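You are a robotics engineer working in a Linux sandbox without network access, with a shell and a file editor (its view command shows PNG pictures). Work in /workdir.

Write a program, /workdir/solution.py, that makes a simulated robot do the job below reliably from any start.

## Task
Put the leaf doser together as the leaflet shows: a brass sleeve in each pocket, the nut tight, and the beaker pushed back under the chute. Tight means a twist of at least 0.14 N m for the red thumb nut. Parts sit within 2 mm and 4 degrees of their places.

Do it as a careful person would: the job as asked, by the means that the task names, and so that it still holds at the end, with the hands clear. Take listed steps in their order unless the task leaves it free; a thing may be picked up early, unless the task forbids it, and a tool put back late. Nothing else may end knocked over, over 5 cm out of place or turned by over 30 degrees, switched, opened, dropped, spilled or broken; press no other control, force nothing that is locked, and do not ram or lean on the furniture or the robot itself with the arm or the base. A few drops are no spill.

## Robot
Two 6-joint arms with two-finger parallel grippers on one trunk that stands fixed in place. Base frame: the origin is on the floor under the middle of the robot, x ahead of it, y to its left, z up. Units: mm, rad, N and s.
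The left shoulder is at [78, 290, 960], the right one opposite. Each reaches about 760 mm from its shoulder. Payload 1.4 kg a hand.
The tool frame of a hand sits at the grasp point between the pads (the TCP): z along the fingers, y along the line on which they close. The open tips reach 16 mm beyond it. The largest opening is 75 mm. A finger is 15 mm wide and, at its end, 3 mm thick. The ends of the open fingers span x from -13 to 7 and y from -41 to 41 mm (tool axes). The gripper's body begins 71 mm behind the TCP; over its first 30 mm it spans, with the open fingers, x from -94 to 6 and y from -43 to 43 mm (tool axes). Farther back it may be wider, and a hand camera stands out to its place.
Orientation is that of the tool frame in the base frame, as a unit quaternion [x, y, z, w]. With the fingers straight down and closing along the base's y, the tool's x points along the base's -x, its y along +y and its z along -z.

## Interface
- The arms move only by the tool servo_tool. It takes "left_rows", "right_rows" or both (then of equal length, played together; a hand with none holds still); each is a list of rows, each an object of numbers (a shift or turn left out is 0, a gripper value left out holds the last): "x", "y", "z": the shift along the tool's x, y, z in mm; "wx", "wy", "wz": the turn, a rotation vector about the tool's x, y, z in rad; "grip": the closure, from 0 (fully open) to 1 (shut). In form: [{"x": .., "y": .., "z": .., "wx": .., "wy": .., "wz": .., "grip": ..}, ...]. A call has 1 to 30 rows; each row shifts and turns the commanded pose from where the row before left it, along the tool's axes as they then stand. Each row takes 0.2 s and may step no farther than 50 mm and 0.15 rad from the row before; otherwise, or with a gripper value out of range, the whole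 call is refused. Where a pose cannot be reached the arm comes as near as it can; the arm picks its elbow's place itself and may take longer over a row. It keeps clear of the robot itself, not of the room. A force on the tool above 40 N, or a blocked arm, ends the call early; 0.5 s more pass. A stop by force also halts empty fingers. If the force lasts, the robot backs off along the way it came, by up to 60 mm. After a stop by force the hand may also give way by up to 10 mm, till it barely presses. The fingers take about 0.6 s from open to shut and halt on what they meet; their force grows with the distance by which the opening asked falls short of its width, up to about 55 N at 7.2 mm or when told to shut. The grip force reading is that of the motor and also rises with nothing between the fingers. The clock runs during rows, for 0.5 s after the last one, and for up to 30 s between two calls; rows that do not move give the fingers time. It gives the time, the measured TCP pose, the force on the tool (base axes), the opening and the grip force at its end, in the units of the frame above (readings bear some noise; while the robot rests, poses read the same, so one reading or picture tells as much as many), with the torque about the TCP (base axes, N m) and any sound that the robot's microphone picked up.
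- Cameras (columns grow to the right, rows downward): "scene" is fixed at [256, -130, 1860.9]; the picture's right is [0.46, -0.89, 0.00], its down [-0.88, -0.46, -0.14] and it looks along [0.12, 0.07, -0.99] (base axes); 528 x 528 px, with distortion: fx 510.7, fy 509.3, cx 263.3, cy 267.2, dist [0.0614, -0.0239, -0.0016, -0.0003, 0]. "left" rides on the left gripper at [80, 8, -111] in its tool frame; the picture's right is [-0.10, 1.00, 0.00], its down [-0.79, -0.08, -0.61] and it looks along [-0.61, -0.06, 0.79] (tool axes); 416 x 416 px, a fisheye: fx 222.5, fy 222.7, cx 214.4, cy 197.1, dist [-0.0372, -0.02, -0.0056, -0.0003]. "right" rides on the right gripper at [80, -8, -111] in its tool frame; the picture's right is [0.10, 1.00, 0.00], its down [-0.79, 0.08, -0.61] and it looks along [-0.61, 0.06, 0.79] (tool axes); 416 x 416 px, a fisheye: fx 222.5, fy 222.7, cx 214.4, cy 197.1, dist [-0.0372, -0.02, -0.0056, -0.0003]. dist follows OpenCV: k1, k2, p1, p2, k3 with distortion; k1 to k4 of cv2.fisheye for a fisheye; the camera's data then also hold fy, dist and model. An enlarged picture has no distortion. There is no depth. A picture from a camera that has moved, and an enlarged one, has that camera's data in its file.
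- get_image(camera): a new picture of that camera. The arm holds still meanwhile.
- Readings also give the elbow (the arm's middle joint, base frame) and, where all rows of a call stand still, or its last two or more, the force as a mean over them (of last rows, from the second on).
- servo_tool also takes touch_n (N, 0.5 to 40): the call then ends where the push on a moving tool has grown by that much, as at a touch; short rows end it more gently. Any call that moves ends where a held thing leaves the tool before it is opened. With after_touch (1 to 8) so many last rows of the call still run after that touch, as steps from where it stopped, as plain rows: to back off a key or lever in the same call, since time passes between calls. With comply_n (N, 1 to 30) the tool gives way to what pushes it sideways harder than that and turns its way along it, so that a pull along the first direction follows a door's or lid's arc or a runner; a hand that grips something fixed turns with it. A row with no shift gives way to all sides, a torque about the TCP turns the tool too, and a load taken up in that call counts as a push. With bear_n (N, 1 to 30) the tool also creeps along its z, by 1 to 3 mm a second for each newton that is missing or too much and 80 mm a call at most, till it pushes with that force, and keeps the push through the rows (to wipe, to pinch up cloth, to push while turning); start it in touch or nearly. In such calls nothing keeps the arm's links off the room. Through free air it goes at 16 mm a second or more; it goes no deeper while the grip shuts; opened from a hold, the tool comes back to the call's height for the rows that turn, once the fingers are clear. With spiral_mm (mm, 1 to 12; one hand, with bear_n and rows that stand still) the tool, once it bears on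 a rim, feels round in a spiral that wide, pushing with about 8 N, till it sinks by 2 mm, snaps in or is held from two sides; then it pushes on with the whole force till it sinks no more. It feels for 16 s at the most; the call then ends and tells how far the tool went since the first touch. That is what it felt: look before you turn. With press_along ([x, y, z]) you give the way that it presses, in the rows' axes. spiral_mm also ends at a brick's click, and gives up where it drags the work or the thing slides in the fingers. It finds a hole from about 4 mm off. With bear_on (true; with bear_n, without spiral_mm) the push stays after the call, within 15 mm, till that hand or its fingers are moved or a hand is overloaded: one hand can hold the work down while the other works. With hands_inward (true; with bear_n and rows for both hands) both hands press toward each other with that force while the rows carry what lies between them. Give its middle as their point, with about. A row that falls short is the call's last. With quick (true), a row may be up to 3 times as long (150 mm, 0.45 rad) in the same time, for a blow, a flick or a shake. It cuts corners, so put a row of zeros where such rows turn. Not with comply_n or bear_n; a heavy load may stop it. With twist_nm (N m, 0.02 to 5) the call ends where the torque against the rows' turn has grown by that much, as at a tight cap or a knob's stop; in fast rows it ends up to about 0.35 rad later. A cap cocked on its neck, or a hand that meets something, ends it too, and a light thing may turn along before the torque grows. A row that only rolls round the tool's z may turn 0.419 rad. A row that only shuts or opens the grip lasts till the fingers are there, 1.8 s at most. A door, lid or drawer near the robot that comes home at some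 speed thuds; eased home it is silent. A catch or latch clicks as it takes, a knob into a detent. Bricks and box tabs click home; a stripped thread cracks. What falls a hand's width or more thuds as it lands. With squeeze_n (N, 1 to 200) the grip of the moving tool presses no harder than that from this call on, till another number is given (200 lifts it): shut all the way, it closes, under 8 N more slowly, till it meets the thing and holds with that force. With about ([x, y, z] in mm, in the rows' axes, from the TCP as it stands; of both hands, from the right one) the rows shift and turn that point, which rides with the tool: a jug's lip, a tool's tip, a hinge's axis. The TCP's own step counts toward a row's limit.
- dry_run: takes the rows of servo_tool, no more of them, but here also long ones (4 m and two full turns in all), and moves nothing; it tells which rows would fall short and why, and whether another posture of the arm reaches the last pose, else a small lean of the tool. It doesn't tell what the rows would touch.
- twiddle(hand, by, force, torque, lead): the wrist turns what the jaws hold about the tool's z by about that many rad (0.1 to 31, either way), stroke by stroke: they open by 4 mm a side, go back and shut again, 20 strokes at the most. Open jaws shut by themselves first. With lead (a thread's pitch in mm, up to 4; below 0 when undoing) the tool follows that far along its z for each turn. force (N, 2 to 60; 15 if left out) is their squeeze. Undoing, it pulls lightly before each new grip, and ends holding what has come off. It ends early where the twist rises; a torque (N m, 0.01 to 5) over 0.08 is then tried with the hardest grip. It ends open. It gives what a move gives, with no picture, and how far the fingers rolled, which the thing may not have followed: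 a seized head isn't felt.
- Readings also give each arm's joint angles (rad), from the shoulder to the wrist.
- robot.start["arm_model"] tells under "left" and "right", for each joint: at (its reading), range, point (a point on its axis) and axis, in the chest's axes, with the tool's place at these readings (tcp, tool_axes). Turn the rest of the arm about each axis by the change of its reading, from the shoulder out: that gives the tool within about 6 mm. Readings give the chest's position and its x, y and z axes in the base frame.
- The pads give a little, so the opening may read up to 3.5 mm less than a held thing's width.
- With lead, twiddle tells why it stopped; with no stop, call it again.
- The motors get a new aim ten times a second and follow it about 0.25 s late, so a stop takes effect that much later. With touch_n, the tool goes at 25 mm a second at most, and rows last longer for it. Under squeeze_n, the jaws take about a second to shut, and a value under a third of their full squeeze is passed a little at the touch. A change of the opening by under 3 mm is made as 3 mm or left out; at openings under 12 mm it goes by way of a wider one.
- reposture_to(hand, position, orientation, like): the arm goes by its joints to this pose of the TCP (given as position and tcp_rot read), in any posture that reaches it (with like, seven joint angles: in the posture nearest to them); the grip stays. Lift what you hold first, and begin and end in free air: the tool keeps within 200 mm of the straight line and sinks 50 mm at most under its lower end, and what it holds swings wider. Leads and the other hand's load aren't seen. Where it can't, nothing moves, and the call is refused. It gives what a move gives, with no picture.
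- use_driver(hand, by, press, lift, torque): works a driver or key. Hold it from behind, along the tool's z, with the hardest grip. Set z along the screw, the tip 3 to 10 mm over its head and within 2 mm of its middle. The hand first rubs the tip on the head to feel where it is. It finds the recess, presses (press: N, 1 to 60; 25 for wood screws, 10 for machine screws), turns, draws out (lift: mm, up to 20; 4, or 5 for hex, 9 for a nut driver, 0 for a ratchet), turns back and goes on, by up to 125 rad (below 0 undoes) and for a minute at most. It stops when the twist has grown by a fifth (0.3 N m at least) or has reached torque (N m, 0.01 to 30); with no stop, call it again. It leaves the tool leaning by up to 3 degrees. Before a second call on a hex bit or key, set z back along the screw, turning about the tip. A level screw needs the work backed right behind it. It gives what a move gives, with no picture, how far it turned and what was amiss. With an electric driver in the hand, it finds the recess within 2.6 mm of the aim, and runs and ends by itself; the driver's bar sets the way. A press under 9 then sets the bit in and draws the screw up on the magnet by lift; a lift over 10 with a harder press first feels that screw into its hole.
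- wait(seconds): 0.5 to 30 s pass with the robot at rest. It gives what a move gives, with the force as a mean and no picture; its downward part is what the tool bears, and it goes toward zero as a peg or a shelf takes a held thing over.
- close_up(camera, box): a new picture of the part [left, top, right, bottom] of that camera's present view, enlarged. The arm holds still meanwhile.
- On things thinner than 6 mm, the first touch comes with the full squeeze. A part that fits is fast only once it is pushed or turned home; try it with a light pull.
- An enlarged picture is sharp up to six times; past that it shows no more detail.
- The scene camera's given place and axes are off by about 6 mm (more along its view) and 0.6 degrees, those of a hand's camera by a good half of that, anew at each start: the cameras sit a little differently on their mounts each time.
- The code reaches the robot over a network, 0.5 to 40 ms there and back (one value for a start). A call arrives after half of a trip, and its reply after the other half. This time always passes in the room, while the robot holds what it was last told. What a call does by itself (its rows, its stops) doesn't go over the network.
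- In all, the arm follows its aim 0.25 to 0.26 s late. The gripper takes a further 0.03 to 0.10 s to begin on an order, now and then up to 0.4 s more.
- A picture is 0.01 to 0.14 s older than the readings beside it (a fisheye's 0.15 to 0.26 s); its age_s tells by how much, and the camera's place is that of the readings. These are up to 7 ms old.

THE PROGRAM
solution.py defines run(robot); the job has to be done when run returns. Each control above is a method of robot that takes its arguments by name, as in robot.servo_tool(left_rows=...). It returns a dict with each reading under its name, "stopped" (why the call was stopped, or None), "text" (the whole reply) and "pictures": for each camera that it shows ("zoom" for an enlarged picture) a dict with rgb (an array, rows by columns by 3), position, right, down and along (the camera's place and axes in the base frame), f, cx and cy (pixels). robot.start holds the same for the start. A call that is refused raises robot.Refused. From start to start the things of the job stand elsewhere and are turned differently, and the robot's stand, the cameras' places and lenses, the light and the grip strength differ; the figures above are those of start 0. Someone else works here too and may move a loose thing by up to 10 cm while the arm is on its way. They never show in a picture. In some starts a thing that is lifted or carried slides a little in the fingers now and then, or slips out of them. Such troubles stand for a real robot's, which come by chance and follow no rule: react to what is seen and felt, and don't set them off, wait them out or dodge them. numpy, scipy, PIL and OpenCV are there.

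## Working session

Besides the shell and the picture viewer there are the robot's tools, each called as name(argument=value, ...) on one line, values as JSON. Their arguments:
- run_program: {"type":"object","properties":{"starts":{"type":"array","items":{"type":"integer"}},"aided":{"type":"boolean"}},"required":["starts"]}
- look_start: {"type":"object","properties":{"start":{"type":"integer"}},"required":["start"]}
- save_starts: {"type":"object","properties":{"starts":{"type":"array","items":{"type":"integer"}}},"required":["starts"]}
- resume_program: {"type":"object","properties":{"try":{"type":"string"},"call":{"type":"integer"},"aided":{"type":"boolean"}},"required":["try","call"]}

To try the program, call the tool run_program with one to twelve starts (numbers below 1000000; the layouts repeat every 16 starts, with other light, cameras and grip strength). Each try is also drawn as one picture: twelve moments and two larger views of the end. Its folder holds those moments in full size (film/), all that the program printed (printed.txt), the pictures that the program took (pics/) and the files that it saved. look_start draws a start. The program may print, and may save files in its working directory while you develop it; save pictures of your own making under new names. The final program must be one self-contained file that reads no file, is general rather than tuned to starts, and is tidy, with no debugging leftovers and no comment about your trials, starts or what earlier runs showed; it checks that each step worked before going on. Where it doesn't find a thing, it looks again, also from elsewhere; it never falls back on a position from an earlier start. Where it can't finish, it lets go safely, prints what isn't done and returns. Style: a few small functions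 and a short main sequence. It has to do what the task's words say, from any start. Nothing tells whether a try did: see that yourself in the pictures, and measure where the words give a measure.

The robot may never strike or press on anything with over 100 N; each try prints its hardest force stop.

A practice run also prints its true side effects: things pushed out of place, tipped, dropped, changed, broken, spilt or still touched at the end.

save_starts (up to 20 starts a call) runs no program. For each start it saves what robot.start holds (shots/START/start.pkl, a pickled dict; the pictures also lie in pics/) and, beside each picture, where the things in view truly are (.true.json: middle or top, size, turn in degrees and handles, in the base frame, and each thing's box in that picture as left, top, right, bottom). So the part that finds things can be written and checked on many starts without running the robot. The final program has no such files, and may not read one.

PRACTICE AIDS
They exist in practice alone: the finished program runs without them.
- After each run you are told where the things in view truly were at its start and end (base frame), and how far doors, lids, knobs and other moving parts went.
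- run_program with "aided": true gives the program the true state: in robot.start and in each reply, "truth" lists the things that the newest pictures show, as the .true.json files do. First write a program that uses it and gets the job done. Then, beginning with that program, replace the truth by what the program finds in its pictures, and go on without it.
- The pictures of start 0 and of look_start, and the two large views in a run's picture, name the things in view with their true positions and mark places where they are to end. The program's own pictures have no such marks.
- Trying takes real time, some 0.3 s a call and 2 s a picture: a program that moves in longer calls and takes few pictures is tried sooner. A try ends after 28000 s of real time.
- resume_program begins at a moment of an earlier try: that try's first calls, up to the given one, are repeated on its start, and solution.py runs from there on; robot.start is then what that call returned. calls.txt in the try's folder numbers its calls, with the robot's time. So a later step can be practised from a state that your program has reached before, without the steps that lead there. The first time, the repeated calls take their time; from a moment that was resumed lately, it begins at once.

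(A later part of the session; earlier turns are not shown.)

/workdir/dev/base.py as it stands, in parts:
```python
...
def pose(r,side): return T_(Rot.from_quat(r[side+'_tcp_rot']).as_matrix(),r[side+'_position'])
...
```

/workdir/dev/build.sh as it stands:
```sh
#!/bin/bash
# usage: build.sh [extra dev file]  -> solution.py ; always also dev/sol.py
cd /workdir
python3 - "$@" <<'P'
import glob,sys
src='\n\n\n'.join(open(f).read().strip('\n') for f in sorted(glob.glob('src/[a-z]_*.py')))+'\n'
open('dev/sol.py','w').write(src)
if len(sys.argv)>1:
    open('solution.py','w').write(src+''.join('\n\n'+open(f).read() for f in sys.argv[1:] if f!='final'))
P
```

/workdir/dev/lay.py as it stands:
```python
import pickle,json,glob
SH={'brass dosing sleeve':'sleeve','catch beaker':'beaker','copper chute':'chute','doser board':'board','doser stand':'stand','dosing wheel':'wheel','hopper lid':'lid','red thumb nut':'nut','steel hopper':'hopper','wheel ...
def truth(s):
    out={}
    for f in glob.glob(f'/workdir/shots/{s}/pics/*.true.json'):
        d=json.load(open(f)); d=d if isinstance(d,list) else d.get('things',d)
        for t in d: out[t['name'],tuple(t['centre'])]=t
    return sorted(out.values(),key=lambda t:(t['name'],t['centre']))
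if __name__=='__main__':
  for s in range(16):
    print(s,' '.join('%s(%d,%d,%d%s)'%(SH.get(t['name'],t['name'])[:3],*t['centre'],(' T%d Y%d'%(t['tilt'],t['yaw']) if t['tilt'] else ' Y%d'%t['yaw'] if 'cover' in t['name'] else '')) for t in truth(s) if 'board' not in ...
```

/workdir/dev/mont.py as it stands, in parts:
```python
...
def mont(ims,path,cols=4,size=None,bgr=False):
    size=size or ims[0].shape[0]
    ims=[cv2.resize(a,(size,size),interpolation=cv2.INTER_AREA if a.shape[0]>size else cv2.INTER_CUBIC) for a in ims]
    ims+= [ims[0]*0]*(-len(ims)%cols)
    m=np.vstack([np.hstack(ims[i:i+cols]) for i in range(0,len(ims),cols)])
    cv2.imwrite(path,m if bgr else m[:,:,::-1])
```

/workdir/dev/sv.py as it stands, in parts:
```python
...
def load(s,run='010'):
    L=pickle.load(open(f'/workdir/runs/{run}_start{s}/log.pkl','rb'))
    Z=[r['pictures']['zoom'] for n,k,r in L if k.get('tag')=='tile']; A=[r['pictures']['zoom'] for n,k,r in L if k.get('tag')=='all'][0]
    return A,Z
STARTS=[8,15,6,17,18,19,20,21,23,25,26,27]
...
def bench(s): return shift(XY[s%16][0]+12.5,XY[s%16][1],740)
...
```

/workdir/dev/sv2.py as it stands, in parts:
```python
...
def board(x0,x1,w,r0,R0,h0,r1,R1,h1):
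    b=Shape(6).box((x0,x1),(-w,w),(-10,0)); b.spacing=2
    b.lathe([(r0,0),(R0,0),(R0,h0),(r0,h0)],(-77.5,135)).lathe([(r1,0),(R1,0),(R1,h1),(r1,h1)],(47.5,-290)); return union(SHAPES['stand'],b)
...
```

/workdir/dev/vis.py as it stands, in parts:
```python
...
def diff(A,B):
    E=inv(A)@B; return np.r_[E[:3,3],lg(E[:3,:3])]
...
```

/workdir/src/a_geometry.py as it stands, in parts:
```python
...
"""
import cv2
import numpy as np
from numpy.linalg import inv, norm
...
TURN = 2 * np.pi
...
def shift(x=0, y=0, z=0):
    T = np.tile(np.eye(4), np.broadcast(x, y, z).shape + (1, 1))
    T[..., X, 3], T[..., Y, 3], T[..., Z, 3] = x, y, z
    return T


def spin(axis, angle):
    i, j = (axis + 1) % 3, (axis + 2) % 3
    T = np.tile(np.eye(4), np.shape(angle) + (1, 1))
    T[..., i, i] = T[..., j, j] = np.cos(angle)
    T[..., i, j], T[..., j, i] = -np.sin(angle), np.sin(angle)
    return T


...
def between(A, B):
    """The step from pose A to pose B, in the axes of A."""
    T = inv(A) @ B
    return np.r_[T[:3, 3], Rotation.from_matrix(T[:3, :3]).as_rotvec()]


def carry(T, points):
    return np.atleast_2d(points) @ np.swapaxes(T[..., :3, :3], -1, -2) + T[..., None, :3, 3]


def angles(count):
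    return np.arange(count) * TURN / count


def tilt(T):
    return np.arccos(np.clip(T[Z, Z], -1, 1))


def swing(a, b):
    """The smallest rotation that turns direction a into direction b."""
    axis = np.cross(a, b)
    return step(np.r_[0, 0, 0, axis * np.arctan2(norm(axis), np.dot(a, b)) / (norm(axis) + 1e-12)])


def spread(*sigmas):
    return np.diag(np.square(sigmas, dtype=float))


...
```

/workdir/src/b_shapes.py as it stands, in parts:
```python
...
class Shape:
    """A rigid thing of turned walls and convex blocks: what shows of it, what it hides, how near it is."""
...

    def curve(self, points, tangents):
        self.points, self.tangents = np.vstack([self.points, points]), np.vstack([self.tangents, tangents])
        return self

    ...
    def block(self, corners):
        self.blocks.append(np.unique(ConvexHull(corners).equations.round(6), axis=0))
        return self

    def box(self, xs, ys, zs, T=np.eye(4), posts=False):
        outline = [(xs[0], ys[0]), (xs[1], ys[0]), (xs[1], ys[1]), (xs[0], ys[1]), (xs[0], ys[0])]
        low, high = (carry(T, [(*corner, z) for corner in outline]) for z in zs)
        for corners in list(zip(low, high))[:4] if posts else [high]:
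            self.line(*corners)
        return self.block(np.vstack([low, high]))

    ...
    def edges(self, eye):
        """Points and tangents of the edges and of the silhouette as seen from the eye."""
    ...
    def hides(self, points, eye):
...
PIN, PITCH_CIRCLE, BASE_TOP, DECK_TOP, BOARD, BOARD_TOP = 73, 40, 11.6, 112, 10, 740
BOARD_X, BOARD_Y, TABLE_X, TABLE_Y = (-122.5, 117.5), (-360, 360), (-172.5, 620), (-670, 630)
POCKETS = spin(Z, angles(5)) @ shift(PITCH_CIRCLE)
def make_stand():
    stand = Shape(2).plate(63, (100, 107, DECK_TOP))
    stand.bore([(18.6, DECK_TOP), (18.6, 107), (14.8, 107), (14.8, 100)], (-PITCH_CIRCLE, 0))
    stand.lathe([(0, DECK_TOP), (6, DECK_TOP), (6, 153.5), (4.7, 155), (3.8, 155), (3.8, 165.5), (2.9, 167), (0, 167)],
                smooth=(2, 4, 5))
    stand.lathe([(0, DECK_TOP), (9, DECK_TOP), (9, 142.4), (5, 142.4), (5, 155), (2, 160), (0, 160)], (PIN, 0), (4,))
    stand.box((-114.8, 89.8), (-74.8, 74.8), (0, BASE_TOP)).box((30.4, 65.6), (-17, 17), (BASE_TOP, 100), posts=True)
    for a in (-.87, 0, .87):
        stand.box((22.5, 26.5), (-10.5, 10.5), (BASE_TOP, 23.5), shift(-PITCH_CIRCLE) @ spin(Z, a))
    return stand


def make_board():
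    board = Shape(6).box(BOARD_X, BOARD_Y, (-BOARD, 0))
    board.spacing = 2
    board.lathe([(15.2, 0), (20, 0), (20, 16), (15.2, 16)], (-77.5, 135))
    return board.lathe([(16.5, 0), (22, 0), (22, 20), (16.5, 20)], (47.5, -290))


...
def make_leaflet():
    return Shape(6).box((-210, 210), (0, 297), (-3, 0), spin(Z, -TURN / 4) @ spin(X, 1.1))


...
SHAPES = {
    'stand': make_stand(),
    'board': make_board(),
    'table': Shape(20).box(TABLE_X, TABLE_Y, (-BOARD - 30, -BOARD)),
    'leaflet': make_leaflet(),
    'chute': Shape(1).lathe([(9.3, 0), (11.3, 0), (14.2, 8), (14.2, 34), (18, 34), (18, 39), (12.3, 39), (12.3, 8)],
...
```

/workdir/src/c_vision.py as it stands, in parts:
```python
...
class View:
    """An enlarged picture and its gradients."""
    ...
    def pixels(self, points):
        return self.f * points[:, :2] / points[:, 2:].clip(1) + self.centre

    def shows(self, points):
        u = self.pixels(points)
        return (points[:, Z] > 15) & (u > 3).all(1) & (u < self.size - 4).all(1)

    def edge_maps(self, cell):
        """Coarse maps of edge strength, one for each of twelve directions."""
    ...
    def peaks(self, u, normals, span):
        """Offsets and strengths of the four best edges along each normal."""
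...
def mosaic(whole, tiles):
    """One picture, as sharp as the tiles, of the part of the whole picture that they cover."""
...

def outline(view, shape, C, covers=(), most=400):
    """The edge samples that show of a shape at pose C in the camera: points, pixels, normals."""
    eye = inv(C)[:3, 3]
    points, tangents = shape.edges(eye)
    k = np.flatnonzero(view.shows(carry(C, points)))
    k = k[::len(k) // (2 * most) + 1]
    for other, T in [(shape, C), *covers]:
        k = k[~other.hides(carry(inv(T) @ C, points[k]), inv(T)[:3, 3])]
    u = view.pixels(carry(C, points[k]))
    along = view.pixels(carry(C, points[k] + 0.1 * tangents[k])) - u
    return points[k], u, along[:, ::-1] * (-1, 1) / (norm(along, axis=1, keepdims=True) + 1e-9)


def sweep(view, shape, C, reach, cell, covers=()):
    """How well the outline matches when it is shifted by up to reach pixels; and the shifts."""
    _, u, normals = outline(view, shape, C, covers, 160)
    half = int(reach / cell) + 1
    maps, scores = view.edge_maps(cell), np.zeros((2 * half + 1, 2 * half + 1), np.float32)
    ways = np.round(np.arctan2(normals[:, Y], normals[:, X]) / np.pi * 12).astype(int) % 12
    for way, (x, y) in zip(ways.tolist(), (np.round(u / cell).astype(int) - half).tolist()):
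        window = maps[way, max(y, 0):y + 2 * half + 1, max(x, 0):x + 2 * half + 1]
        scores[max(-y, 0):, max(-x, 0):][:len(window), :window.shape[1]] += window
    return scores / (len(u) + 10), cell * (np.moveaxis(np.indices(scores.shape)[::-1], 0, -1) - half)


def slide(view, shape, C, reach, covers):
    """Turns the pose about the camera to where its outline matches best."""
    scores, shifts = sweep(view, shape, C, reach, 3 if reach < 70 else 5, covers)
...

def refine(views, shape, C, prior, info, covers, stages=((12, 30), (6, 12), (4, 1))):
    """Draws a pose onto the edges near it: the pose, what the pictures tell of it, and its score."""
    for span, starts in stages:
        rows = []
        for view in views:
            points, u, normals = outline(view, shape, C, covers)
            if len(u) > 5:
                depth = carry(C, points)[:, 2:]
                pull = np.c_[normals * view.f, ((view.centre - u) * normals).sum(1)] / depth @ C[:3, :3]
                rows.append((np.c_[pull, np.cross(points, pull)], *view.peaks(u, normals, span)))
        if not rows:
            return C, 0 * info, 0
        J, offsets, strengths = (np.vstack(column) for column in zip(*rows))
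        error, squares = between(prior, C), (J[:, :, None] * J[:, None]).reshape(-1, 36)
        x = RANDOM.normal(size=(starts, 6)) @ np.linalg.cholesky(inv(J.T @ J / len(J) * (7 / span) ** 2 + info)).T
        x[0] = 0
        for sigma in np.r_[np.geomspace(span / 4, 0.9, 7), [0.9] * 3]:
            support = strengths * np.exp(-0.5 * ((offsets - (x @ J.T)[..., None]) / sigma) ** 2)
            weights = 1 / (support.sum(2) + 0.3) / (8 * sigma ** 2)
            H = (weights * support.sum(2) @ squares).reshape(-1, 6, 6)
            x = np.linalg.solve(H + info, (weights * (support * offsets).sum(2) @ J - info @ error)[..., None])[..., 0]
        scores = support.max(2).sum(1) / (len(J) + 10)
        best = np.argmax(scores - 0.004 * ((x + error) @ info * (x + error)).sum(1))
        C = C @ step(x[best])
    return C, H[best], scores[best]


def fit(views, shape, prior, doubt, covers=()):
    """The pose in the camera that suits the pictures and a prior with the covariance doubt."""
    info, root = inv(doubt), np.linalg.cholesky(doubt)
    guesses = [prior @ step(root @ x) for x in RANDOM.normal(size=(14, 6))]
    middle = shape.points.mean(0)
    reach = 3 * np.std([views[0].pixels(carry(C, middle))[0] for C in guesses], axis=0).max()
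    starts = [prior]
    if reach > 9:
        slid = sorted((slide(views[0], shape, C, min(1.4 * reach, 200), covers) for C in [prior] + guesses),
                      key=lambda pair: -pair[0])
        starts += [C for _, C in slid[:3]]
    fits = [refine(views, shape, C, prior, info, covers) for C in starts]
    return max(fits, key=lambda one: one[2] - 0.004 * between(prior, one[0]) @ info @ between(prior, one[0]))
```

View /workdir/pics/a.png

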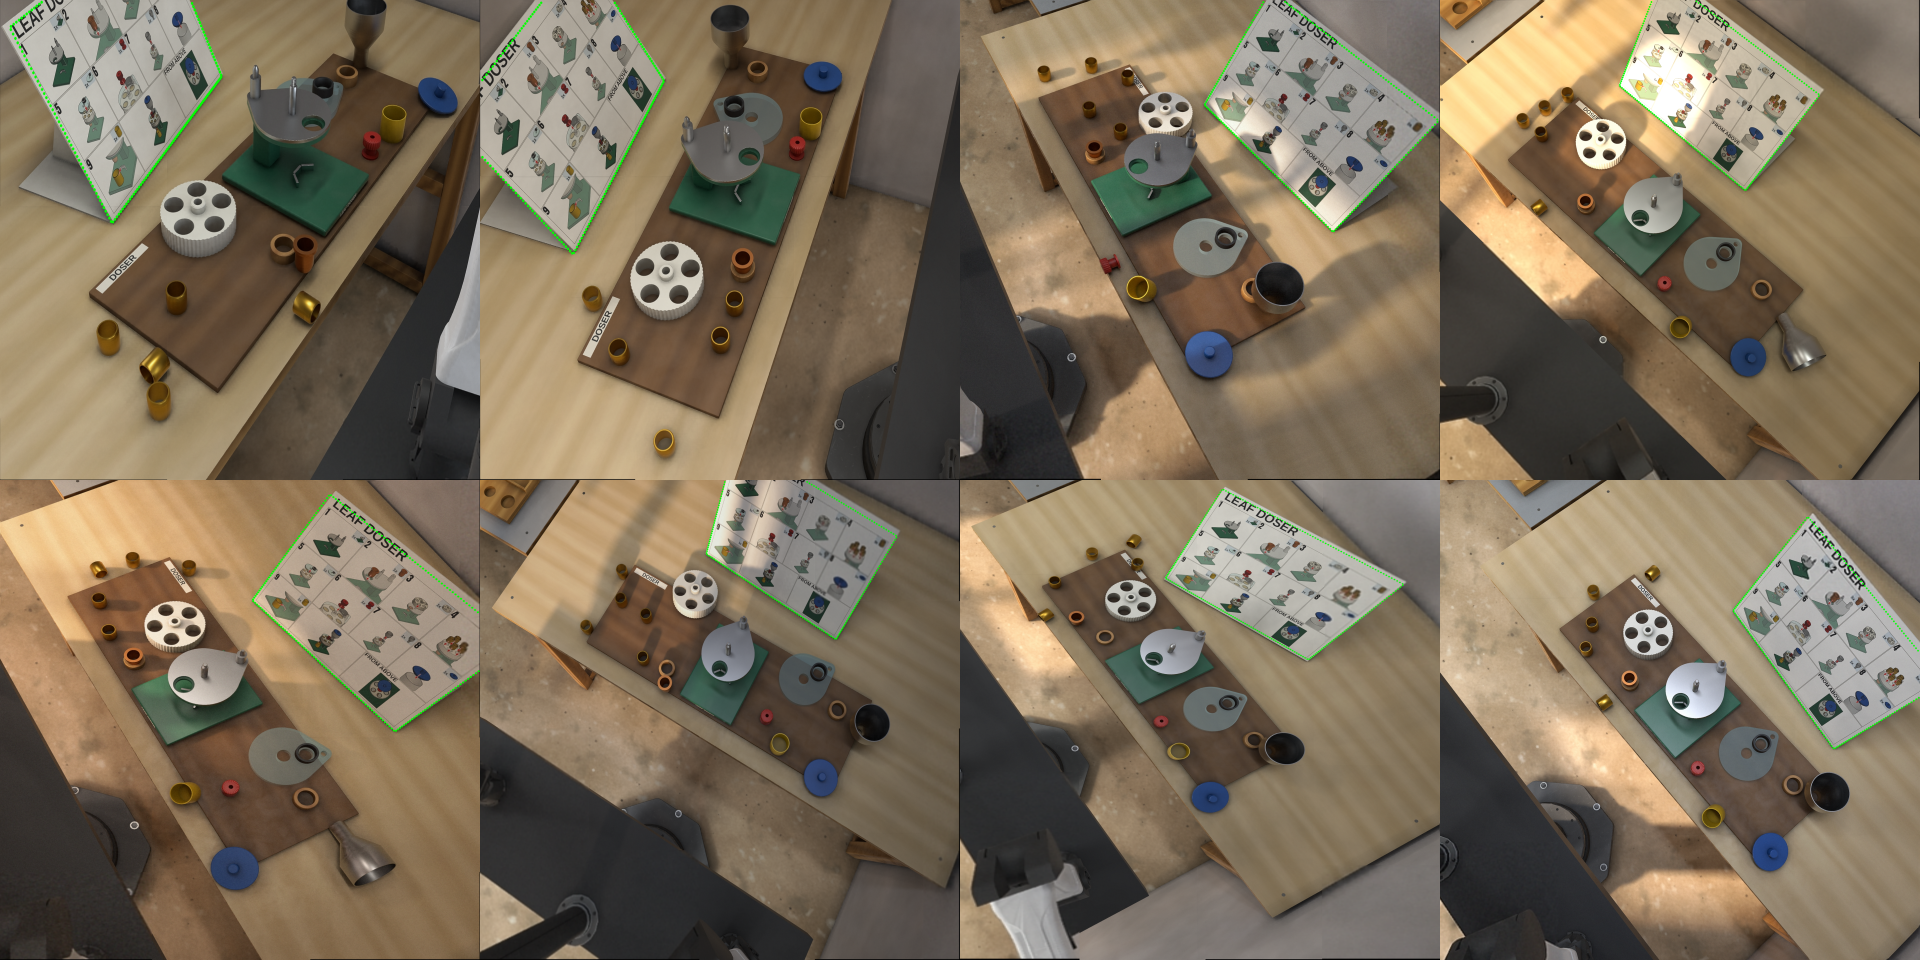

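```bash
cd /workdir && python3 - <<'E'
s=open('src/b_shapes.py').read()
s=s.replace("Shape(6).box((-210, 210), (0, 297), (-3, 0), spin(Z, -TURN / 4) @ spin(X, 1.1))","Shape(6).box((-206, 206), (0, 304), (-3, 0), spin(Z, -TURN / 4) @ spin(X, 1.05)).block(\n        [(x, y, z) for x, z in ((4, 0), (190, 0), (150, 255)) for y in (-206, 206)])")
s=s.replace("[(15.2, 0), (20, 0), (20, 16), (15.2, 16)]","[(14.7, 0), (20.6, 0), (20.6, 16), (14.7, 16)]").replace("[(16.5, 0), (22, 0), (22, 20), (16.5, 20)]","[(15.7, 0), (21.6, 0), (21.6, 20), (15.7, 20)]")
s=s.replace("(-122.5, 117.5), (-360, 360), (-172.5","(-123, 117.5), (-360, 360), (-172.5")
s=s.replace("""    def curve(self, points, tangents):""","""    @property
    def middle(self):
        return (self.points.min(0) + self.points.max(0)) / 2

    @property
    def radius(self):
        return norm(self.points - self.middle, axis=1).max()

    def curve(self, points, tangents):""")
open('src/b_shapes.py','w').write(s)
s=open('src/c_vision.py').read()
a=s.index('def sweep('); b=s.index('def refine(')
s=s[:a]+'''def skin_pixels(view, shape, C, covers=(), most=60):
    points = carry(C, shape.skin[::len(shape.skin) // (2 * most) + 1])
    points = points[view.shows(points)]
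    for other, T in [(shape, C), *covers]:
        points = points[~other.hides(carry(inv(T), points), inv(T)[:3, 3])]
    return view.pixels(points)


def gather(maps, u, cell, half):
    """The sum of each map at its pixel, for all shifts of up to half cells."""
    total = np.zeros((2 * half + 1, 2 * half + 1), np.float32)
    for grid, (x, y) in zip(maps, (np.round(u / cell).astype(int) - half).tolist()):
        window = grid[max(y, 0):y + 2 * half + 1, max(x, 0):x + 2 * half + 1]
        total[max(-y, 0):, max(-x, 0):][:len(window), :window.shape[1]] += window
    return total


def slide(view, shape, C, reach, cell, covers=(), colour=None):
    """Shifts the outline by up to reach pixels: the best score, and the ray to the shape's middle there."""
    _, u, normals = outline(view, shape, C, covers, 160)
    half, maps = int(reach / cell) + 1, view.edge_maps(cell)
    ways = np.round(np.arctan2(normals[:, Y], normals[:, X]) / np.pi * 12).astype(int) % 12
    scores = gather([maps[way] for way in ways], u, cell, half) / (len(u) + 10)
    if colour is not None:
        u = skin_pixels(view, shape, C, covers, 30)
        scores *= np.minimum(1, 2 * gather([colour[::cell, ::cell]] * len(u), u, cell, half) / (len(u) + 1))
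    ray = carry(C, shape.middle)[0]
    offset = np.array(np.unravel_index(scores.argmax(), scores.shape)[::-1]) - half
    return scores.max(), ray + np.r_[offset * cell * ray[Z] / view.f, 0]


'''+s[b:]
a=s.index("    middle = shape.points.mean(0)")
s=s[:a]+'''    reach = 4 * np.std([views[0].pixels(carry(C, shape.middle))[0] for C in guesses], axis=0).max()
    starts = [prior]
    if reach > 12:
        slid = [(*slide(views[0], shape, C, min(reach, 200), 3 if reach < 70 else 5, covers), C)
                for C in [prior] + guesses]
        starts += [swing(carry(C, shape.middle)[0], ray) @ C for _, ray, C in sorted(slid, key=lambda s: -s[0])[:3]]
    fits = [refine(views, shape, C, prior, info, covers) for C in starts]
    return max(fits, key=lambda one: one[2] - 0.004 * between(prior, one[0]) @ info @ between(prior, one[0]))
'''
open('src/c_vision.py','w').write(s)
E
cat > src/d_world.py <<'E'
# ------------------------------------------------------------- the bench

# Hue (degrees), saturation and value of each part, once the board is balanced to BOARD_COLOUR.
BOARD_COLOUR = np.array([130, 96, 74])
COLOURS = {
    'lid': ((200, 245), (.25, 1), (.1, 9)), 'wheel': ((-60, 300), (0, .36), (.6, 9)),
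    'cover': ((-60, 300), (0, .2), (.25, 1.5)), 'hopper': ((-60, 300), (0, .37), (0, 9)),
    'nut': ((-15, 11), (.45, 1), (.1, 9)), 'beaker': ((33, 55), (.52, 1), (.2, 9)),
    'chute': ((9, 26), (.55, 1), (.08, 9)), 'sleeve': ((23, 42), (.56, 1), (.08, 9)),
}
COUNTS = dict.fromkeys(COLOURS, 1) | {'sleeve': len(POCKETS)}
# The two (r, z) corners on which a part lies when it has fallen over.
FLANKS = {'sleeve': ((14.9, 0), (14.9, 30)), 'chute': ((14.2, 8), (16, 34)), 'nut': ((15, 0), (15.2, 31)),
          'hopper': ((15.7, 3), (40, 73)), 'beaker': ((21.5, 0), (21.5, 42))}


def lying(kind):
    (r0, z0), (r1, z1) = FLANKS[kind]
    T = spin(Y, np.arctan2(z1 - z0, r1 - r0)) @ shift(-r0, 0, -z0)
    return shift(-carry(T, SHAPES[kind].middle)[0, X]) @ T


def rests(kind):
    """The ways in which a part may rest on a level top."""
    yaws = {'wheel': angles(30)[:6], 'cover': angles(36)}.get(kind, [0])
    found = list(spin(Z, yaws) @ shift(-SHAPES[kind].middle[X]))
    if kind in FLANKS:
        found += list(spin(Z, angles(24)[:12 if kind == 'sleeve' else 24]) @ lying(kind))
        found += [shift(z=2 * SHAPES[kind].middle[Z]) @ spin(X, np.pi)] * (kind != 'sleeve')
    return found


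class Thing:
    def __init__(self, kind, pose):
        self.kind, self.shape, self.pose = kind, SHAPES[kind], pose
        self.mounted = False

    @property
    def middle(self):
        return carry(self.pose, self.shape.middle)[0]

    def doubt(self, across, up, lean, yaw):
        """A covariance in the thing's own axes, from sigmas in the room's axes about its middle."""
        R = self.pose[:3, :3].T
        A = np.block([[R, np.cross(np.eye(3), self.shape.middle) @ R], [0 * R, R]])
        return A @ spread(across, across, up, lean, lean, yaw) @ A.T

    def distance(self, points):
        return self.shape.distance(carry(inv(self.pose), points))


class Sight:
    """An enlarged picture, where it was taken from, and what stands in front of the bench in it."""

    def __init__(self, view, camera, covers=()):
        self.view, self.camera, self.covers = view, camera, list(covers)

    def covered_by(self, things):
        return self.covers + [(thing.shape, inv(self.camera) @ thing.pose) for thing in things]

    def colours(self, board):
        points = carry(inv(self.camera) @ board.pose, [
            (x, y, 0) for x in range(-110, 110, 15) for y in range(-350, 350, 15) if abs(y) > 90])
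        x, y = self.view.pixels(points[self.view.shows(points)]).astype(int).T
        gain = BOARD_COLOUR / np.median(self.view.rgb[y, x] + 1., 0) if len(x) > 20 else 1.2
        hsv = cv2.cvtColor(cv2.GaussianBlur(np.float32(self.view.rgb * gain / 255), (0, 0), 1), cv2.COLOR_RGB2HSV)
        hsv[..., 0] = (hsv[..., 0] + 60) % 360 - 60
        return hsv


class Bench:
    """The table with all that is known to be on it."""

    def __init__(self, pose):
        self.pose = pose
        self.stand, self.board, self.table = (Thing(kind, pose) for kind in ('stand', 'board', 'table'))
        self.fixtures, self.parts = [self.stand, self.board, self.table], []

    def things(self, but=None):
        return [thing for thing in self.fixtures + self.parts if thing is not but]

    def all(self, kind):
        return [part for part in self.parts if part.kind == kind]

    def level(self, points):
        """The height of the top below each point."""
        x, y, _ = carry(inv(self.pose), points).T

        def over(xs, ys):
            return (x > xs[0]) & (x < xs[1]) & (y > ys[0]) & (y < ys[1])
        return BOARD_TOP + np.select([over(BASE_X, BASE_Y), over(BOARD_X, BOARD_Y), over(TABLE_X, TABLE_Y)],
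                                     [BASE_TOP, 0, -BOARD], -BOARD - 0.1)

    def footing(self, part):
        """The heights of the tops on which a part may bear."""
        points = carry(part.pose, part.shape.points)
        feet = points[points[:, Z] < points[:, Z].min() + (10 if tilt(part.pose) < 1 else 3)][::4]
        return np.unique([self.level(feet + (x, y, 0)) for x in (-2, 2) for y in (-2, 2)])

    def doubt(self, part, across):
        flat = len(self.footing(part)) == 1
        return part.doubt(across, *((0.7, 0.005 if tilt(part.pose) < 1 else 0.05) if flat else (5, 0.15)), 0.12)

    def spots(self, spacing):
        points = carry(self.pose, [(x, y, 0) for x in np.arange(TABLE_X[0] + 20, 330, spacing)
                                   for y in np.arange(TABLE_Y[0] + 60, TABLE_Y[1] - 30, spacing)])
        return np.c_[points[:, :2], self.level(points)]

    def candidates(self, sight, kind, mask, spots):
        """Rough poses at which edges and colour speak for the part, the best first."""
        view, camera, shape, found = sight.view, sight.camera, SHAPES[kind], []
        for spot in spots:
            ray = carry(inv(camera), spot + (0, 0, shape.middle[Z]))
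            scale, (x, y) = view.f / ray[0, Z], view.pixels(ray)[0].astype(int)
            wide = int(scale * (50 + shape.radius / 2))
            if not view.shows(ray)[0] or mask[max(y - wide, 0):y + wide, max(x - wide, 0):x + wide].sum() < 0.3 * (
                    scale * shape.radius) ** 2:
                continue
            for T in shift(*spot) @ rests(kind):
                score, ray = slide(view, shape, inv(camera) @ T, 50 * scale, 3, (), mask)
                ray, middle = camera[:3, :3] @ ray, carry(T, shape.middle)[0]
                lift = self.level(camera[:3, 3] + ray * (middle[Z] - camera[Z, 3]) / ray[Z])[0] - spot[Z]
                found.append((score, shift(*(camera[:3, 3] + ray * (middle[Z] + lift - camera[Z, 3]) / ray[Z]
                                             - middle)) @ T))
        return sorted(found, key=lambda pair: -pair[0])

    def fits_in(self, part, others):
        points = carry(part.pose, part.shape.skin[::5])
        return all(np.mean(other.distance(points) < 1) < 0.25 and other.distance(part.middle)[0] > -2
                   and norm(other.middle - part.middle) > 20 for other in others if other.kind not in ('table', 'board'))

    def judge(self, sight, part, mask):
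        """Fits a rough pose to the picture and scores it."""
        covers = sight.covered_by(thing for thing in self.things(part) if thing.kind in ('stand', 'hopper', 'leaflet'))
        C, _, score = fit([sight.view], part.shape, inv(sight.camera) @ part.pose, self.doubt(part, 2), covers)
        part.pose = sight.camera @ C
        x, y = skin_pixels(sight.view, part.shape, C, covers).astype(int).T
        return score * min(1, 2 * mask[y, x].sum() / (len(x) + 3))

    def search(self, sight, kinds):
        """Adds those parts of these kinds that are missing and that the picture shows."""
        hsv = sight.colours(self.board)
        for kind in (kind for kind in kinds if len(self.all(kind)) < COUNTS[kind]):
            mask = cv2.inRange(hsv, *np.array(COLOURS[kind], np.float32).T.copy()) / np.float32(255)
            for thing in self.things():
                if thing.kind not in ('table', 'board', 'stand'):
                    corners = sight.view.pixels(carry(inv(sight.camera) @ thing.pose, thing.shape.points))
                    cv2.fillConvexPoly(mask, cv2.convexHull(corners.astype(np.int32)), 0)
            wanted, judged = COUNTS[kind] - len(self.all(kind)), []
            for rough, T in self.candidates(sight, kind, mask, self.spots(70)):
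                part = Thing(kind, T)
                near = [other for _, other in judged if norm(other.middle - part.middle) < 15]
                if rough > 0.1 and len(judged) < 4 + 5 * wanted and len(near) < 4 and self.fits_in(part, self.things()):
                    if all(norm(other.pose[:3, Z] - T[:3, Z]) > 0.3 or kind in ('wheel', 'cover') for other in near):
                        judged.append((self.judge(sight, part, mask), part))
            for score, part in sorted(judged, key=lambda pair: -pair[0]):
                part.score = score
                if score > 0.3 and len(self.all(kind)) < COUNTS[kind] and self.fits_in(part, self.things()):
                    self.parts.append(part)
            self.judged = getattr(self, 'judged', {}) | {kind: judged}


def locate(sight, shapes, poses, reach, cell):
    """Of these poses, each shifted level by up to reach pixels, the one that the picture shows best."""
    def tried(T):
        C = inv(sight.camera) @ T
        score, ray = slide(sight.view, shapes, C, reach, cell)
        ray, middle = sight.camera[:3, :3] @ ray, carry(T, shapes.middle)[0]
        return score, shift(*(sight.camera[:3, 3] + ray * (middle[Z] - sight.camera[Z, 3]) / ray[Z] - middle)) @ T
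    return max(map(tried, poses), key=lambda pair: pair[0])[1]
E
python3 - <<'E'
s=open('/workdir/src/b_shapes.py').read()
s=s.replace("stand.box((-114.8, 89.8), (-74.8, 74.8), (0, BASE_TOP))","stand.box(BASE_X, BASE_Y, (0, BASE_TOP))")
s=s.replace("BOARD_X, BOARD_Y, TABLE_X, TABLE_Y = (-123, 117.5), (-360, 360), (-172.5, 620), (-670, 630)","BASE_X, BASE_Y, BOARD_X, BOARD_Y = (-114.8, 89.8), (-74.8, 74.8), (-123, 117.5), (-360, 360)\nTABLE_X, TABLE_Y = (-172.5, 620), (-670, 630)")
s=s.replace("    @property\n    def middle","    @cached_property\n    def middle").replace("    @property\n    def radius","    @cached_property\n    def radius")
open('/workdir/src/b_shapes.py','w').write(s)
s=open('/workdir/src/a_geometry.py').read()
s=s.replace("import cv2\n","from functools import cached_property\n\nimport cv2\n")
open('/workdir/src/a_geometry.py','w').write(s)
E
dev/build.sh; cat > dev/sv3.py <<'E'
from sv import *
from multiprocessing import Pool
cv2.setNumThreads(1)
reg=pickle.load(open('/workdir/dev/reg.pkl','rb'))
def one(s):
    t0=time.time(); A,Zs=load(s); v=View(mosaic(A,Zs)); sight=Sight(v,bench(s)@inv(reg[s])); b=Bench(bench(s))
    T=locate(sight,SHAPES['leaflet'],b.pose@shift(230,0,-10)@spin(Z,np.radians(np.arange(-40,41,3))),260,8); b.fixtures.append(Thing('leaflet',T))
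    b.search(sight,COLOURS); out='%d %.0fs '%(s,time.time()-t0); tr=[t for t in truth(s%16) if SH.get(t['name']) in COLOURS]
    for t in tr:
        k=SH[t['name']]; p=min(b.all(k),key=lambda p:norm(p.middle-t['centre']),default=None)
        if p is None: out+=' MISSING %s'%k; continue
        e=norm(p.middle-t['centre']); dt=np.degrees(tilt(p.pose))-t['tilt']
        out+=' %s%.2f'%(k[:2],p.score)+(' [e%.0f t%.0f/%d]'%(e,dt,t['tilt']) if e>2.5 or abs(dt)>3 else '')
    out+='\n      false: '+' '.join('%s%.2f'%(k[:2],max([sc for sc,p in j if min(norm(p.middle-t['centre']) for t in tr if SH[t['name']]==k)>20],default=0)) for k,j in b.judged.items())
    return out
if __name__=='__main__':
    for o in Pool(2).imap(one,[int(a) for a in sys.argv[1:]] or STARTS): print(o)
E
export OMP_NUM_THREADS=1 OPENBLAS_NUM_THREADS=1; time python3 dev/sv3.py
```

```text
8 24s  sl0.65 sl0.55 sl0.59 sl0.60 sl0.55 be0.68 [e1 t179/0] ch0.65 wh0.74 li0.51 [e14 t-1/17] nu0.61 ho0.49 [e6 t0/0] co0.55 [e5 t1/0]
      false: li0.48 wh0.42 co0.23 ho0.47 nu0.22 be0.35 ch0.25 sl0.42
15 20s  sl0.73 sl0.75 sl0.67 [e149 t0/0] sl0.67 sl0.51 be0.72 [e1 t178/0] ch0.66 wh0.72 li0.52 nu0.63 ho0.60 [e757 t73/0] co0.55
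      false: li0.00 wh0.14 co0.36 ho0.60 nu0.15 be0.44 ch0.26 sl0.50
6 25s  sl0.51 sl0.53 sl0.56 sl0.51 sl0.51 [e104 t0/0] be0.76 [e5 t131/25] ch0.61 wh0.69 [e3 t0/0] li0.58 [e3 t1/0] nu0.41 ho0.74 co0.44
      false: li0.00 wh0.11 co0.17 ho0.42 nu0.14 be0.33 ch0.26 sl0.55
17 26s  sl0.53 sl0.51 sl0.59 sl0.51 [e63 t0/0] sl0.59 [e130 t0/0] be0.75 [e7 t152/20] ch0.69 wh0.64 li0.50 [e5 t-0/16] nu0.61 ho0.57 [e428 t-3/78] co0.42
      false: li0.00 wh0.14 co0.00 ho0.57 nu0.00 be0.31 ch0.43 sl0.53
18 25s  sl0.65 sl0.64 sl0.56 sl0.47 sl0.42 be0.58 [e8 t145/26] ch0.61 wh0.65 li0.66 [e5 t-5/14] nu0.59 ho0.59 [e378 t0/72] co0.57 [e10 t1/0]
      false: li0.00 wh0.10 co0.24 ho0.59 nu0.00 be0.30 ch0.22 sl0.39
19 24s  sl0.54 sl0.67 sl0.62 sl0.58 sl0.58 [e83 t0/0] be0.79 ch0.68 wh0.61 [e4 t-0/9] li0.57 [e4 t0/0] nu0.61 ho0.56 [e5 t0/0] co0.56 [e11 t1/0]
      false: li0.00 wh0.00 co0.00 ho0.55 nu0.00 be0.05 ch0.52 sl0.48
20 28s  sl0.63 [e17 t1/90] sl0.64 sl0.57 [e114 t90/0] sl0.57 [e88 t90/0] sl0.57 be0.77 ch0.70 wh0.70 li0.51 [e3 t0/15] nu0.62 ho0.69 co0.42
      false: li0.00 wh0.04 co0.20 ho0.56 nu0.00 be0.24 ch0.41 sl0.52
21 22s  sl0.60 [e3 t-0/90] sl0.76 sl0.74 sl0.54 sl0.64 be0.68 [e8 t148/26] ch0.72 wh0.65 li0.51 [e5 t1/16] nu0.64 [e3 t171/0] ho0.70 co0.42
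      false: li0.00 wh0.09 co0.00 ho0.60 nu0.00 be0.42 ch0.36 sl0.53
23 23s  sl0.65 sl0.62 sl0.60 sl0.59 sl0.59 [e113 t0/0] be0.67 [e1 t178/0] ch0.40 [e72 t-12/92] wh0.73 li0.38 nu0.43 ho0.49 [e507 t76/0] MISSING cover
      false: li0.00 wh0.15 co0.00 ho0.49 nu0.32 be0.38 ch0.40 sl0.57
25 20s  sl0.69 sl0.69 sl0.69 sl0.49 sl0.68 be0.77 [e1 t178/0] ch0.44 wh0.66 li0.50 [e3 t3/0] nu0.62 ho0.46 co0.48
      false: li0.00 wh0.00 co0.20 ho0.39 nu0.00 be0.16 ch0.11 sl0.40
26 22s  sl0.71 sl0.62 sl0.72 sl0.72 sl0.62 [e93 t0/0] be0.78 ch0.74 wh0.68 li0.59 [e4 t0/0] nu0.52 ho0.73 co0.41
      false: li0.09 wh0.16 co0.00 ho0.28 nu0.00 be0.17 ch0.42 sl0.59
27 26s  sl0.75 sl0.58 sl0.69 sl0.68 sl0.58 be0.80 ch0.73 wh0.68 li0.59 nu0.64 ho0.54 [e638 t5/72] co0.47
      false: li0.00 wh0.15 co0.28 ho0.54 nu0.00 be0.14 ch0.27 sl0.43
real	2m26.243s
user	4m40.310s
sys	0m4.377s
```

```bash
cd /workdir && cat > dev/sv4.py <<'E'
from sv import *
from multiprocessing import Pool
cv2.setNumThreads(1)
reg=pickle.load(open('/workdir/dev/reg.pkl','rb'))
def crop(sight,p,txt):
    v=sight.view; C=inv(sight.camera)@p.pose; m=carry(C,p.shape.middle); u=v.pixels(m)[0]; h=(p.shape.radius*1.3+8)*v.f/m[0,2]; k=110/h
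    M=np.array([[k,0,110-k*u[0]],[0,k,110-k*u[1]]]); im=cv2.warpAffine(np.clip(v.rgb,0,255).astype(np.uint8),M,(220,220),flags=cv2.INTER_LINEAR)
    for x,y in outline(v,p.shape,C,(),150)[1]@M[:,:2].T+M[:,2]: cv2.circle(im,(int(x*16),int(y*16)),9,(0,255,0),-1,cv2.LINE_AA,4)
    return cv2.putText(im,txt,(2,14),0,.5,(255,255,255),1,cv2.LINE_AA)
def one(s):
    t0=time.time(); A,Zs=load(s); v=View(mosaic(A,Zs)); sight=Sight(v,bench(s)@inv(reg[s])); b=Bench(bench(s))
    T=locate(sight,SHAPES['leaflet'],b.pose@shift(230,0,-10)@spin(Z,np.radians(np.arange(-40,41,3))),260,8); b.fixtures.append(Thing('leaflet',T))
    b.search(sight,COLOURS); out='%d %.0fs '%(s,time.time()-t0); tr=[t for t in truth(s%16) if SH.get(t['name']) in COLOURS]; ims=[]
    for t in tr:
        k=SH[t['name']]; p=min(b.all(k),key=lambda p:norm(p.middle-t['centre']),default=None)
        if p is None or norm(p.middle-t['centre'])>25:
            out+=' MISSING %s'%k; q=Thing(k,shift(*(t['centre']-SHAPES[k].middle))); ims.append(crop(sight,q,'%d missed %s %.2f'%(s,k,max([sc for sc,p in b.judged[k] if norm(p.middle-t['centre'])<20],default=0)))); continue
        e=norm(p.middle-t['centre']); dt=np.degrees(tilt(p.pose))-t['tilt']
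        out+=' %s%.2f'%(k[:2],p.score)+(' [e%.0f t%.0f/%d]'%(e,dt,t['tilt']) if e>3 or abs(dt)>4 else '')
        if e>6 or abs(dt)>8: ims.append(crop(sight,p,'%d off %s %.2f'%(s,k,p.score)))
    for p in b.parts:
        if min(norm(p.middle-t['centre']) for t in tr if SH[t['name']]==p.kind)>25: ims.append(crop(sight,p,'%d FALSE %s %.2f'%(s,p.kind,p.score)))
    out+='\n      false: '+' '.join('%s%.2f'%(k[:2],max([sc for sc,p in j if min(norm(p.middle-t['centre']) for t in tr if SH[t['name']]==k)>25],default=0)) for k,j in b.judged.items())
    return out,ims
if __name__=='__main__':
    ims=[]
    for o,i in Pool(2).imap(one,[int(a) for a in sys.argv[1:]] or STARTS): print(o); ims+=i
    if ims: mont(ims[:40],'/workdir/pics/a.png',8,220)
E
export OMP_NUM_THREADS=1 OPENBLAS_NUM_THREADS=1; python3 dev/sv4.py 8 15 17 19 20 23 >/dev/null
```

```text
(no output)
```

View /workdir/pics/a.png

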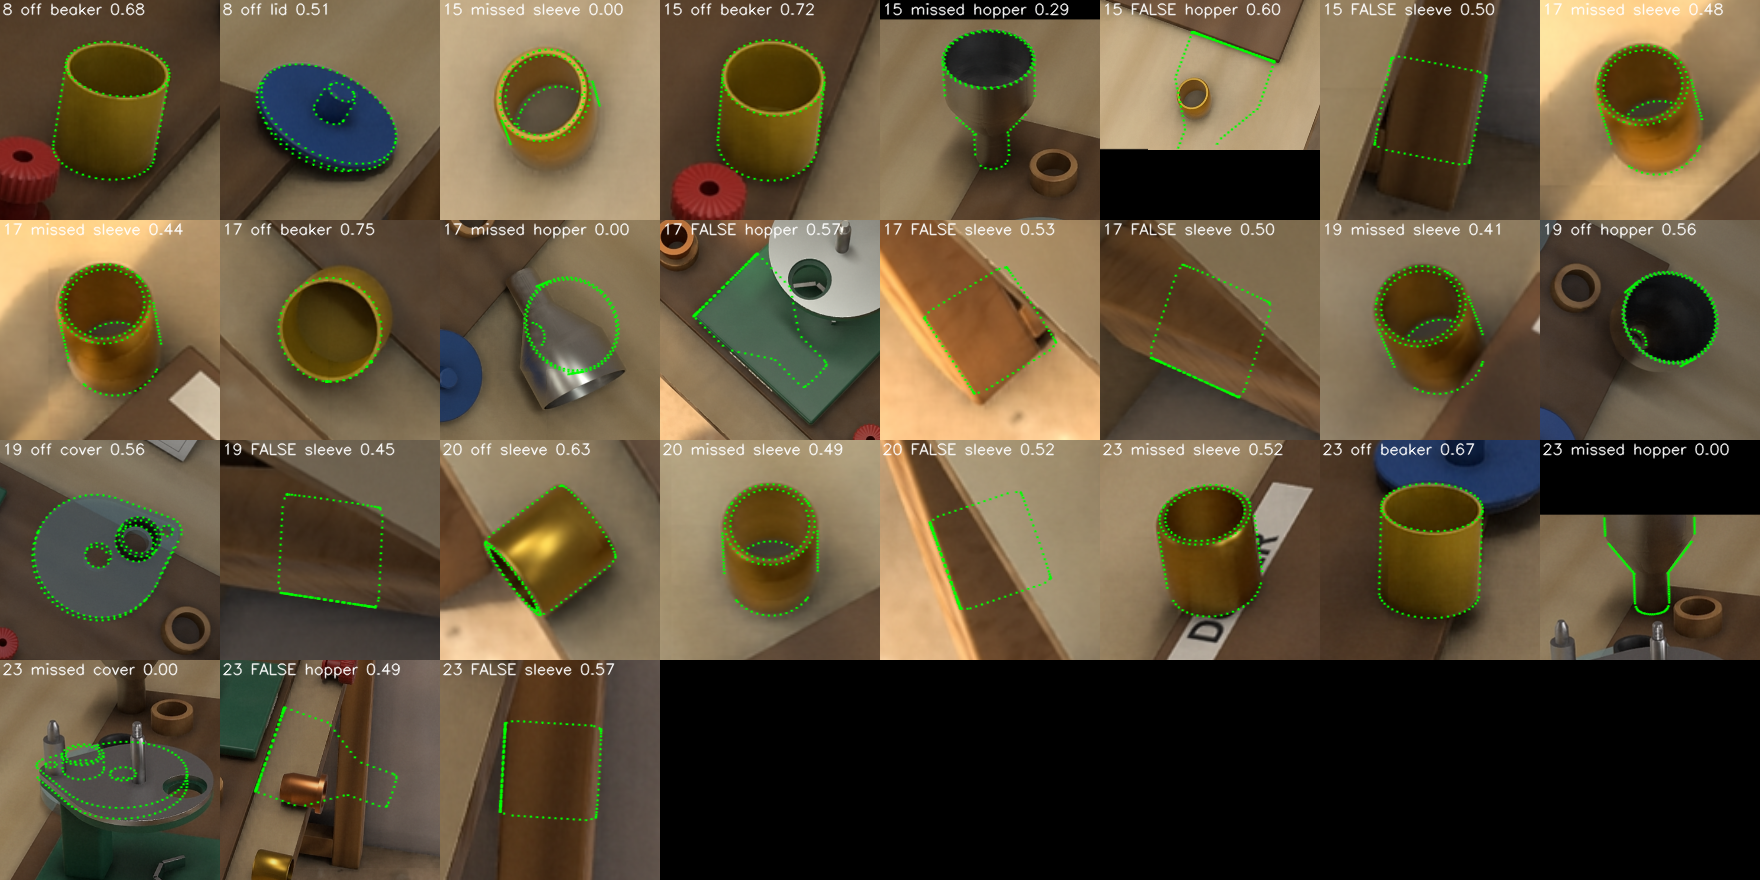

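```bash
cd /workdir && python3 - <<'E'
s=open('src/c_vision.py').read()
a=s.index('def outline('); b=s.index('def skin_pixels(')
s=s[:a]+'''def outline(view, shape, C, covers=(), most=400):
    """The edge samples that show of a shape at pose C in the camera: points, pixels, normals."""
    points, tangents = shape.edges(inv(C)[:3, 3])
    k = np.flatnonzero(view.shows(carry(C, points)))
    k = k[::len(k) // (2 * most) + 1]
    for other, T in [(shape, C), *covers]:
        k = k[~other.hides(carry(inv(T) @ C, points[k]), inv(T)[:3, 3])]
    u = view.pixels(carry(C, points[k]))
    along = view.pixels(carry(C, points[k] + 0.1 * tangents[k])) - u
    length = norm(along, axis=1) + 1e-9
    even = np.flatnonzero(np.diff(np.floor(np.cumsum(np.minimum(1, length * 12 * C[Z, 3] / view.f))), prepend=0))
    even = even[np.unique(u[even] // 2.5 @ (1, 4096), return_index=True)[1]]
    return points[k][even], u[even], (along[:, ::-1] * (-1, 1) / length[:, None])[even]


def agreement(view, shape, C, covers):
    """The share of the outline that the picture bears out, with weight on its weakest direction."""
    _, u, normals = outline(view, shape, C, covers)
    if len(u) < 10:
        return 0
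    offsets, strengths = view.peaks(u, normals, 3)
    support = (strengths * np.exp(-0.5 * (offsets / 1.2) ** 2)).max(1)
    ways = (normals @ [np.cos(angles(16)[:8]), np.sin(angles(16)[:8])]) ** 4
    return (support.sum() / (len(u) + 10) + (support @ ways / (ways.sum(0) + 4)).min()) / 2


'''+s[b:]
open('src/c_vision.py','w').write(s)
s=open('src/d_world.py').read()
a=s.index('COLOURS = {'); b=s.index('COUNTS')
s=s[:a]+'''COLOURS = {
    'lid': ((200, 245), (.25, 1), (.1, 9)), 'wheel': ((-60, 300), (0, .36), (.6, 9)),
    'cover': ((-60, 300), (0, .2), (.25, 1.5)), 'nut': ((-15, 11), (.45, 1), (.1, 9)),
    'beaker': ((33, 55), (.52, 1), (.2, 9)), 'hopper': ((-60, 60), (0, .42), (0, 9)),
    'chute': ((9, 26), (.55, 1), (.08, 9)), 'sleeve': ((23, 42), (.56, 1), (.08, 9)),
}
'''+s[b:]
s=s.replace("[BASE_TOP, 0, -BOARD], -BOARD - 0.1)","[BASE_TOP, 0, -BOARD], -BOARD - 0.5)")
a=s.index('    def fits_in('); b=s.index('    def search(')
s=s[:a]+'''    def fits_in(self, part):
        """Whether the part is on the table and clear of all else that is known."""
        points = carry(part.pose, part.shape.skin[::5])
        return self.table.distance(np.r_[part.middle[:2], BOARD_TOP - 25])[0] < 8 and all(
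            np.mean(other.distance(points) < 1) < 0.25 and norm(other.middle - part.middle) > 20
            for other in self.things(part) if other.kind not in ('table', 'board'))

    def settle(self, part, eye):
        """Moves a part along the line of sight until it bears on the top."""
        ray, points = (part.middle - eye) / norm(part.middle - eye), carry(part.pose, part.shape.points[::3])

        def misfit(t):
            return abs((points[:, Z] + t * ray[Z] - self.level(points + t * ray)).min()) + 0.05 * abs(t)
        part.pose = shift(*ray * min(np.arange(-25, 25), key=misfit)) @ part.pose

    def judge(self, sight, part, mask):
        """Fits a rough pose to the picture and scores it; a fallen part needs the better evidence."""
        covers = sight.covered_by(thing for thing in self.things(part) if thing.kind in ('stand', 'hopper', 'leaflet'))
        for _ in range(2):
            C = fit([sight.view], part.shape, inv(sight.camera) @ part.pose, self.doubt(part, 2), covers)[0]
            part.pose = sight.camera @ C
            if len(self.footing(part)) == 1:
                break
            self.settle(part, sight.camera[:3, 3])
        x, y = skin_pixels(sight.view, part.shape, C, covers).astype(int).T
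        colour = min(1, (3 if part.kind == 'hopper' else 2) * mask[y, x].sum() / (len(x) + 3))
        return agreement(sight.view, part.shape, C, covers) * colour * (0.75 if tilt(part.pose) > 2.2 else 1)

'''+s[b:]
s=s.replace("self.fits_in(part, self.things())","self.fits_in(part)")
s=s.replace("score, ray = slide(view, shape, inv(camera) @ T, 50 * scale, 3, (), mask)","score, ray = slide(view, shape, inv(camera) @ T, 45 * scale, 3, (), mask)")
s=s.replace("score > 0.3 and","score > 0.25 and")
open('src/d_world.py','w').write(s)
E
dev/build.sh; export OMP_NUM_THREADS=1 OPENBLAS_NUM_THREADS=1; python3 dev/sv4.py
```

```text
8 31s  sl0.70 sl0.57 sl0.62 sl0.60 sl0.57 be0.65 ch0.64 wh0.73 li0.50 nu0.60 ho0.52 co0.55
      false: li0.00 wh0.08 co0.22 nu0.16 be0.19 ho0.13 ch0.22 sl0.24
15 25s  sl0.75 sl0.77 sl0.70 sl0.66 sl0.52 be0.71 ch0.66 wh0.74 li0.52 [e7 t3/0] nu0.62 ho0.45 co0.60
      false: li0.00 wh0.11 co0.38 nu0.14 be0.33 ho0.22 ch0.22 sl0.25
6 30s  sl0.54 sl0.55 sl0.56 sl0.57 sl0.52 be0.79 ch0.61 wh0.69 li0.61 nu0.49 ho0.63 co0.50
      false: li0.00 wh0.10 co0.00 nu0.11 be0.12 ho0.27 ch0.26 sl0.28
17 32s  sl0.62 sl0.52 sl0.61 sl0.51 sl0.49 be0.77 ch0.69 wh0.64 li0.51 [e6 t-0/16] nu0.60 MISSING hopper co0.49
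      false: li0.00 wh0.12 co0.00 nu0.00 be0.17 ho0.20 ch0.13 sl0.20
18 31s  sl0.65 sl0.65 sl0.64 sl0.50 sl0.47 be0.67 ch0.62 wh0.66 li0.57 [e2 t-10/14] nu0.56 ho0.45 co0.61
      false: li0.00 wh0.13 co0.00 nu0.00 be0.06 ho0.22 ch0.17 sl0.13
19 31s  sl0.56 sl0.69 sl0.61 sl0.57 sl0.46 be0.79 ch0.67 wh0.66 li0.62 nu0.61 ho0.61 co0.58
      false: li0.00 wh0.00 co0.21 nu0.00 be0.00 ho0.25 ch0.22 sl0.18
20 36s  sl0.64 sl0.62 sl0.51 sl0.48 sl0.62 be0.76 ch0.68 wh0.72 li0.52 [e5 t0/15] nu0.60 ho0.73 co0.50
      false: li0.00 wh0.17 co0.00 nu0.00 be0.18 ho0.23 ch0.08 sl0.12
21 33s  sl0.68 sl0.75 sl0.73 sl0.55 sl0.68 be0.57 [e7 t-20/26] ch0.71 wh0.66 li0.55 nu0.62 ho0.70 co0.48
      false: li0.00 wh0.16 co0.00 nu0.00 be0.14 ho0.27 ch0.12 sl0.27
23 36s  sl0.70 sl0.64 sl0.60 sl0.60 sl0.53 be0.67 ch0.54 wh0.73 li0.37 [e5 t1/0] nu0.48 MISSING hopper MISSING cover
      false: li0.00 wh0.14 co0.01 nu0.00 be0.19 ho0.16 ch0.11 sl0.23
25 30s  sl0.77 [e4 t13/0] sl0.75 sl0.69 sl0.54 sl0.68 be0.72 ch0.48 wh0.67 li0.54 nu0.61 ho0.48 co0.54
      false: li0.00 wh0.00 co0.00 nu0.00 be0.06 ho0.40 ch0.07 sl0.33
26 34s  sl0.73 sl0.62 sl0.74 sl0.73 sl0.53 be0.80 ch0.73 wh0.70 li0.63 nu0.53 ho0.77 co0.48
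      false: li0.00 wh0.18 co0.00 nu0.00 be0.06 ho0.28 ch0.15 sl0.11
27 35s  sl0.75 sl0.64 sl0.70 sl0.25 [e4 t88/0] sl0.65 be0.81 ch0.71 wh0.70 li0.66 nu0.62 ho0.51 co0.53
      false: li0.00 wh0.17 co0.00 nu0.00 be0.13 ho0.24 ch0.09 sl0.17
```

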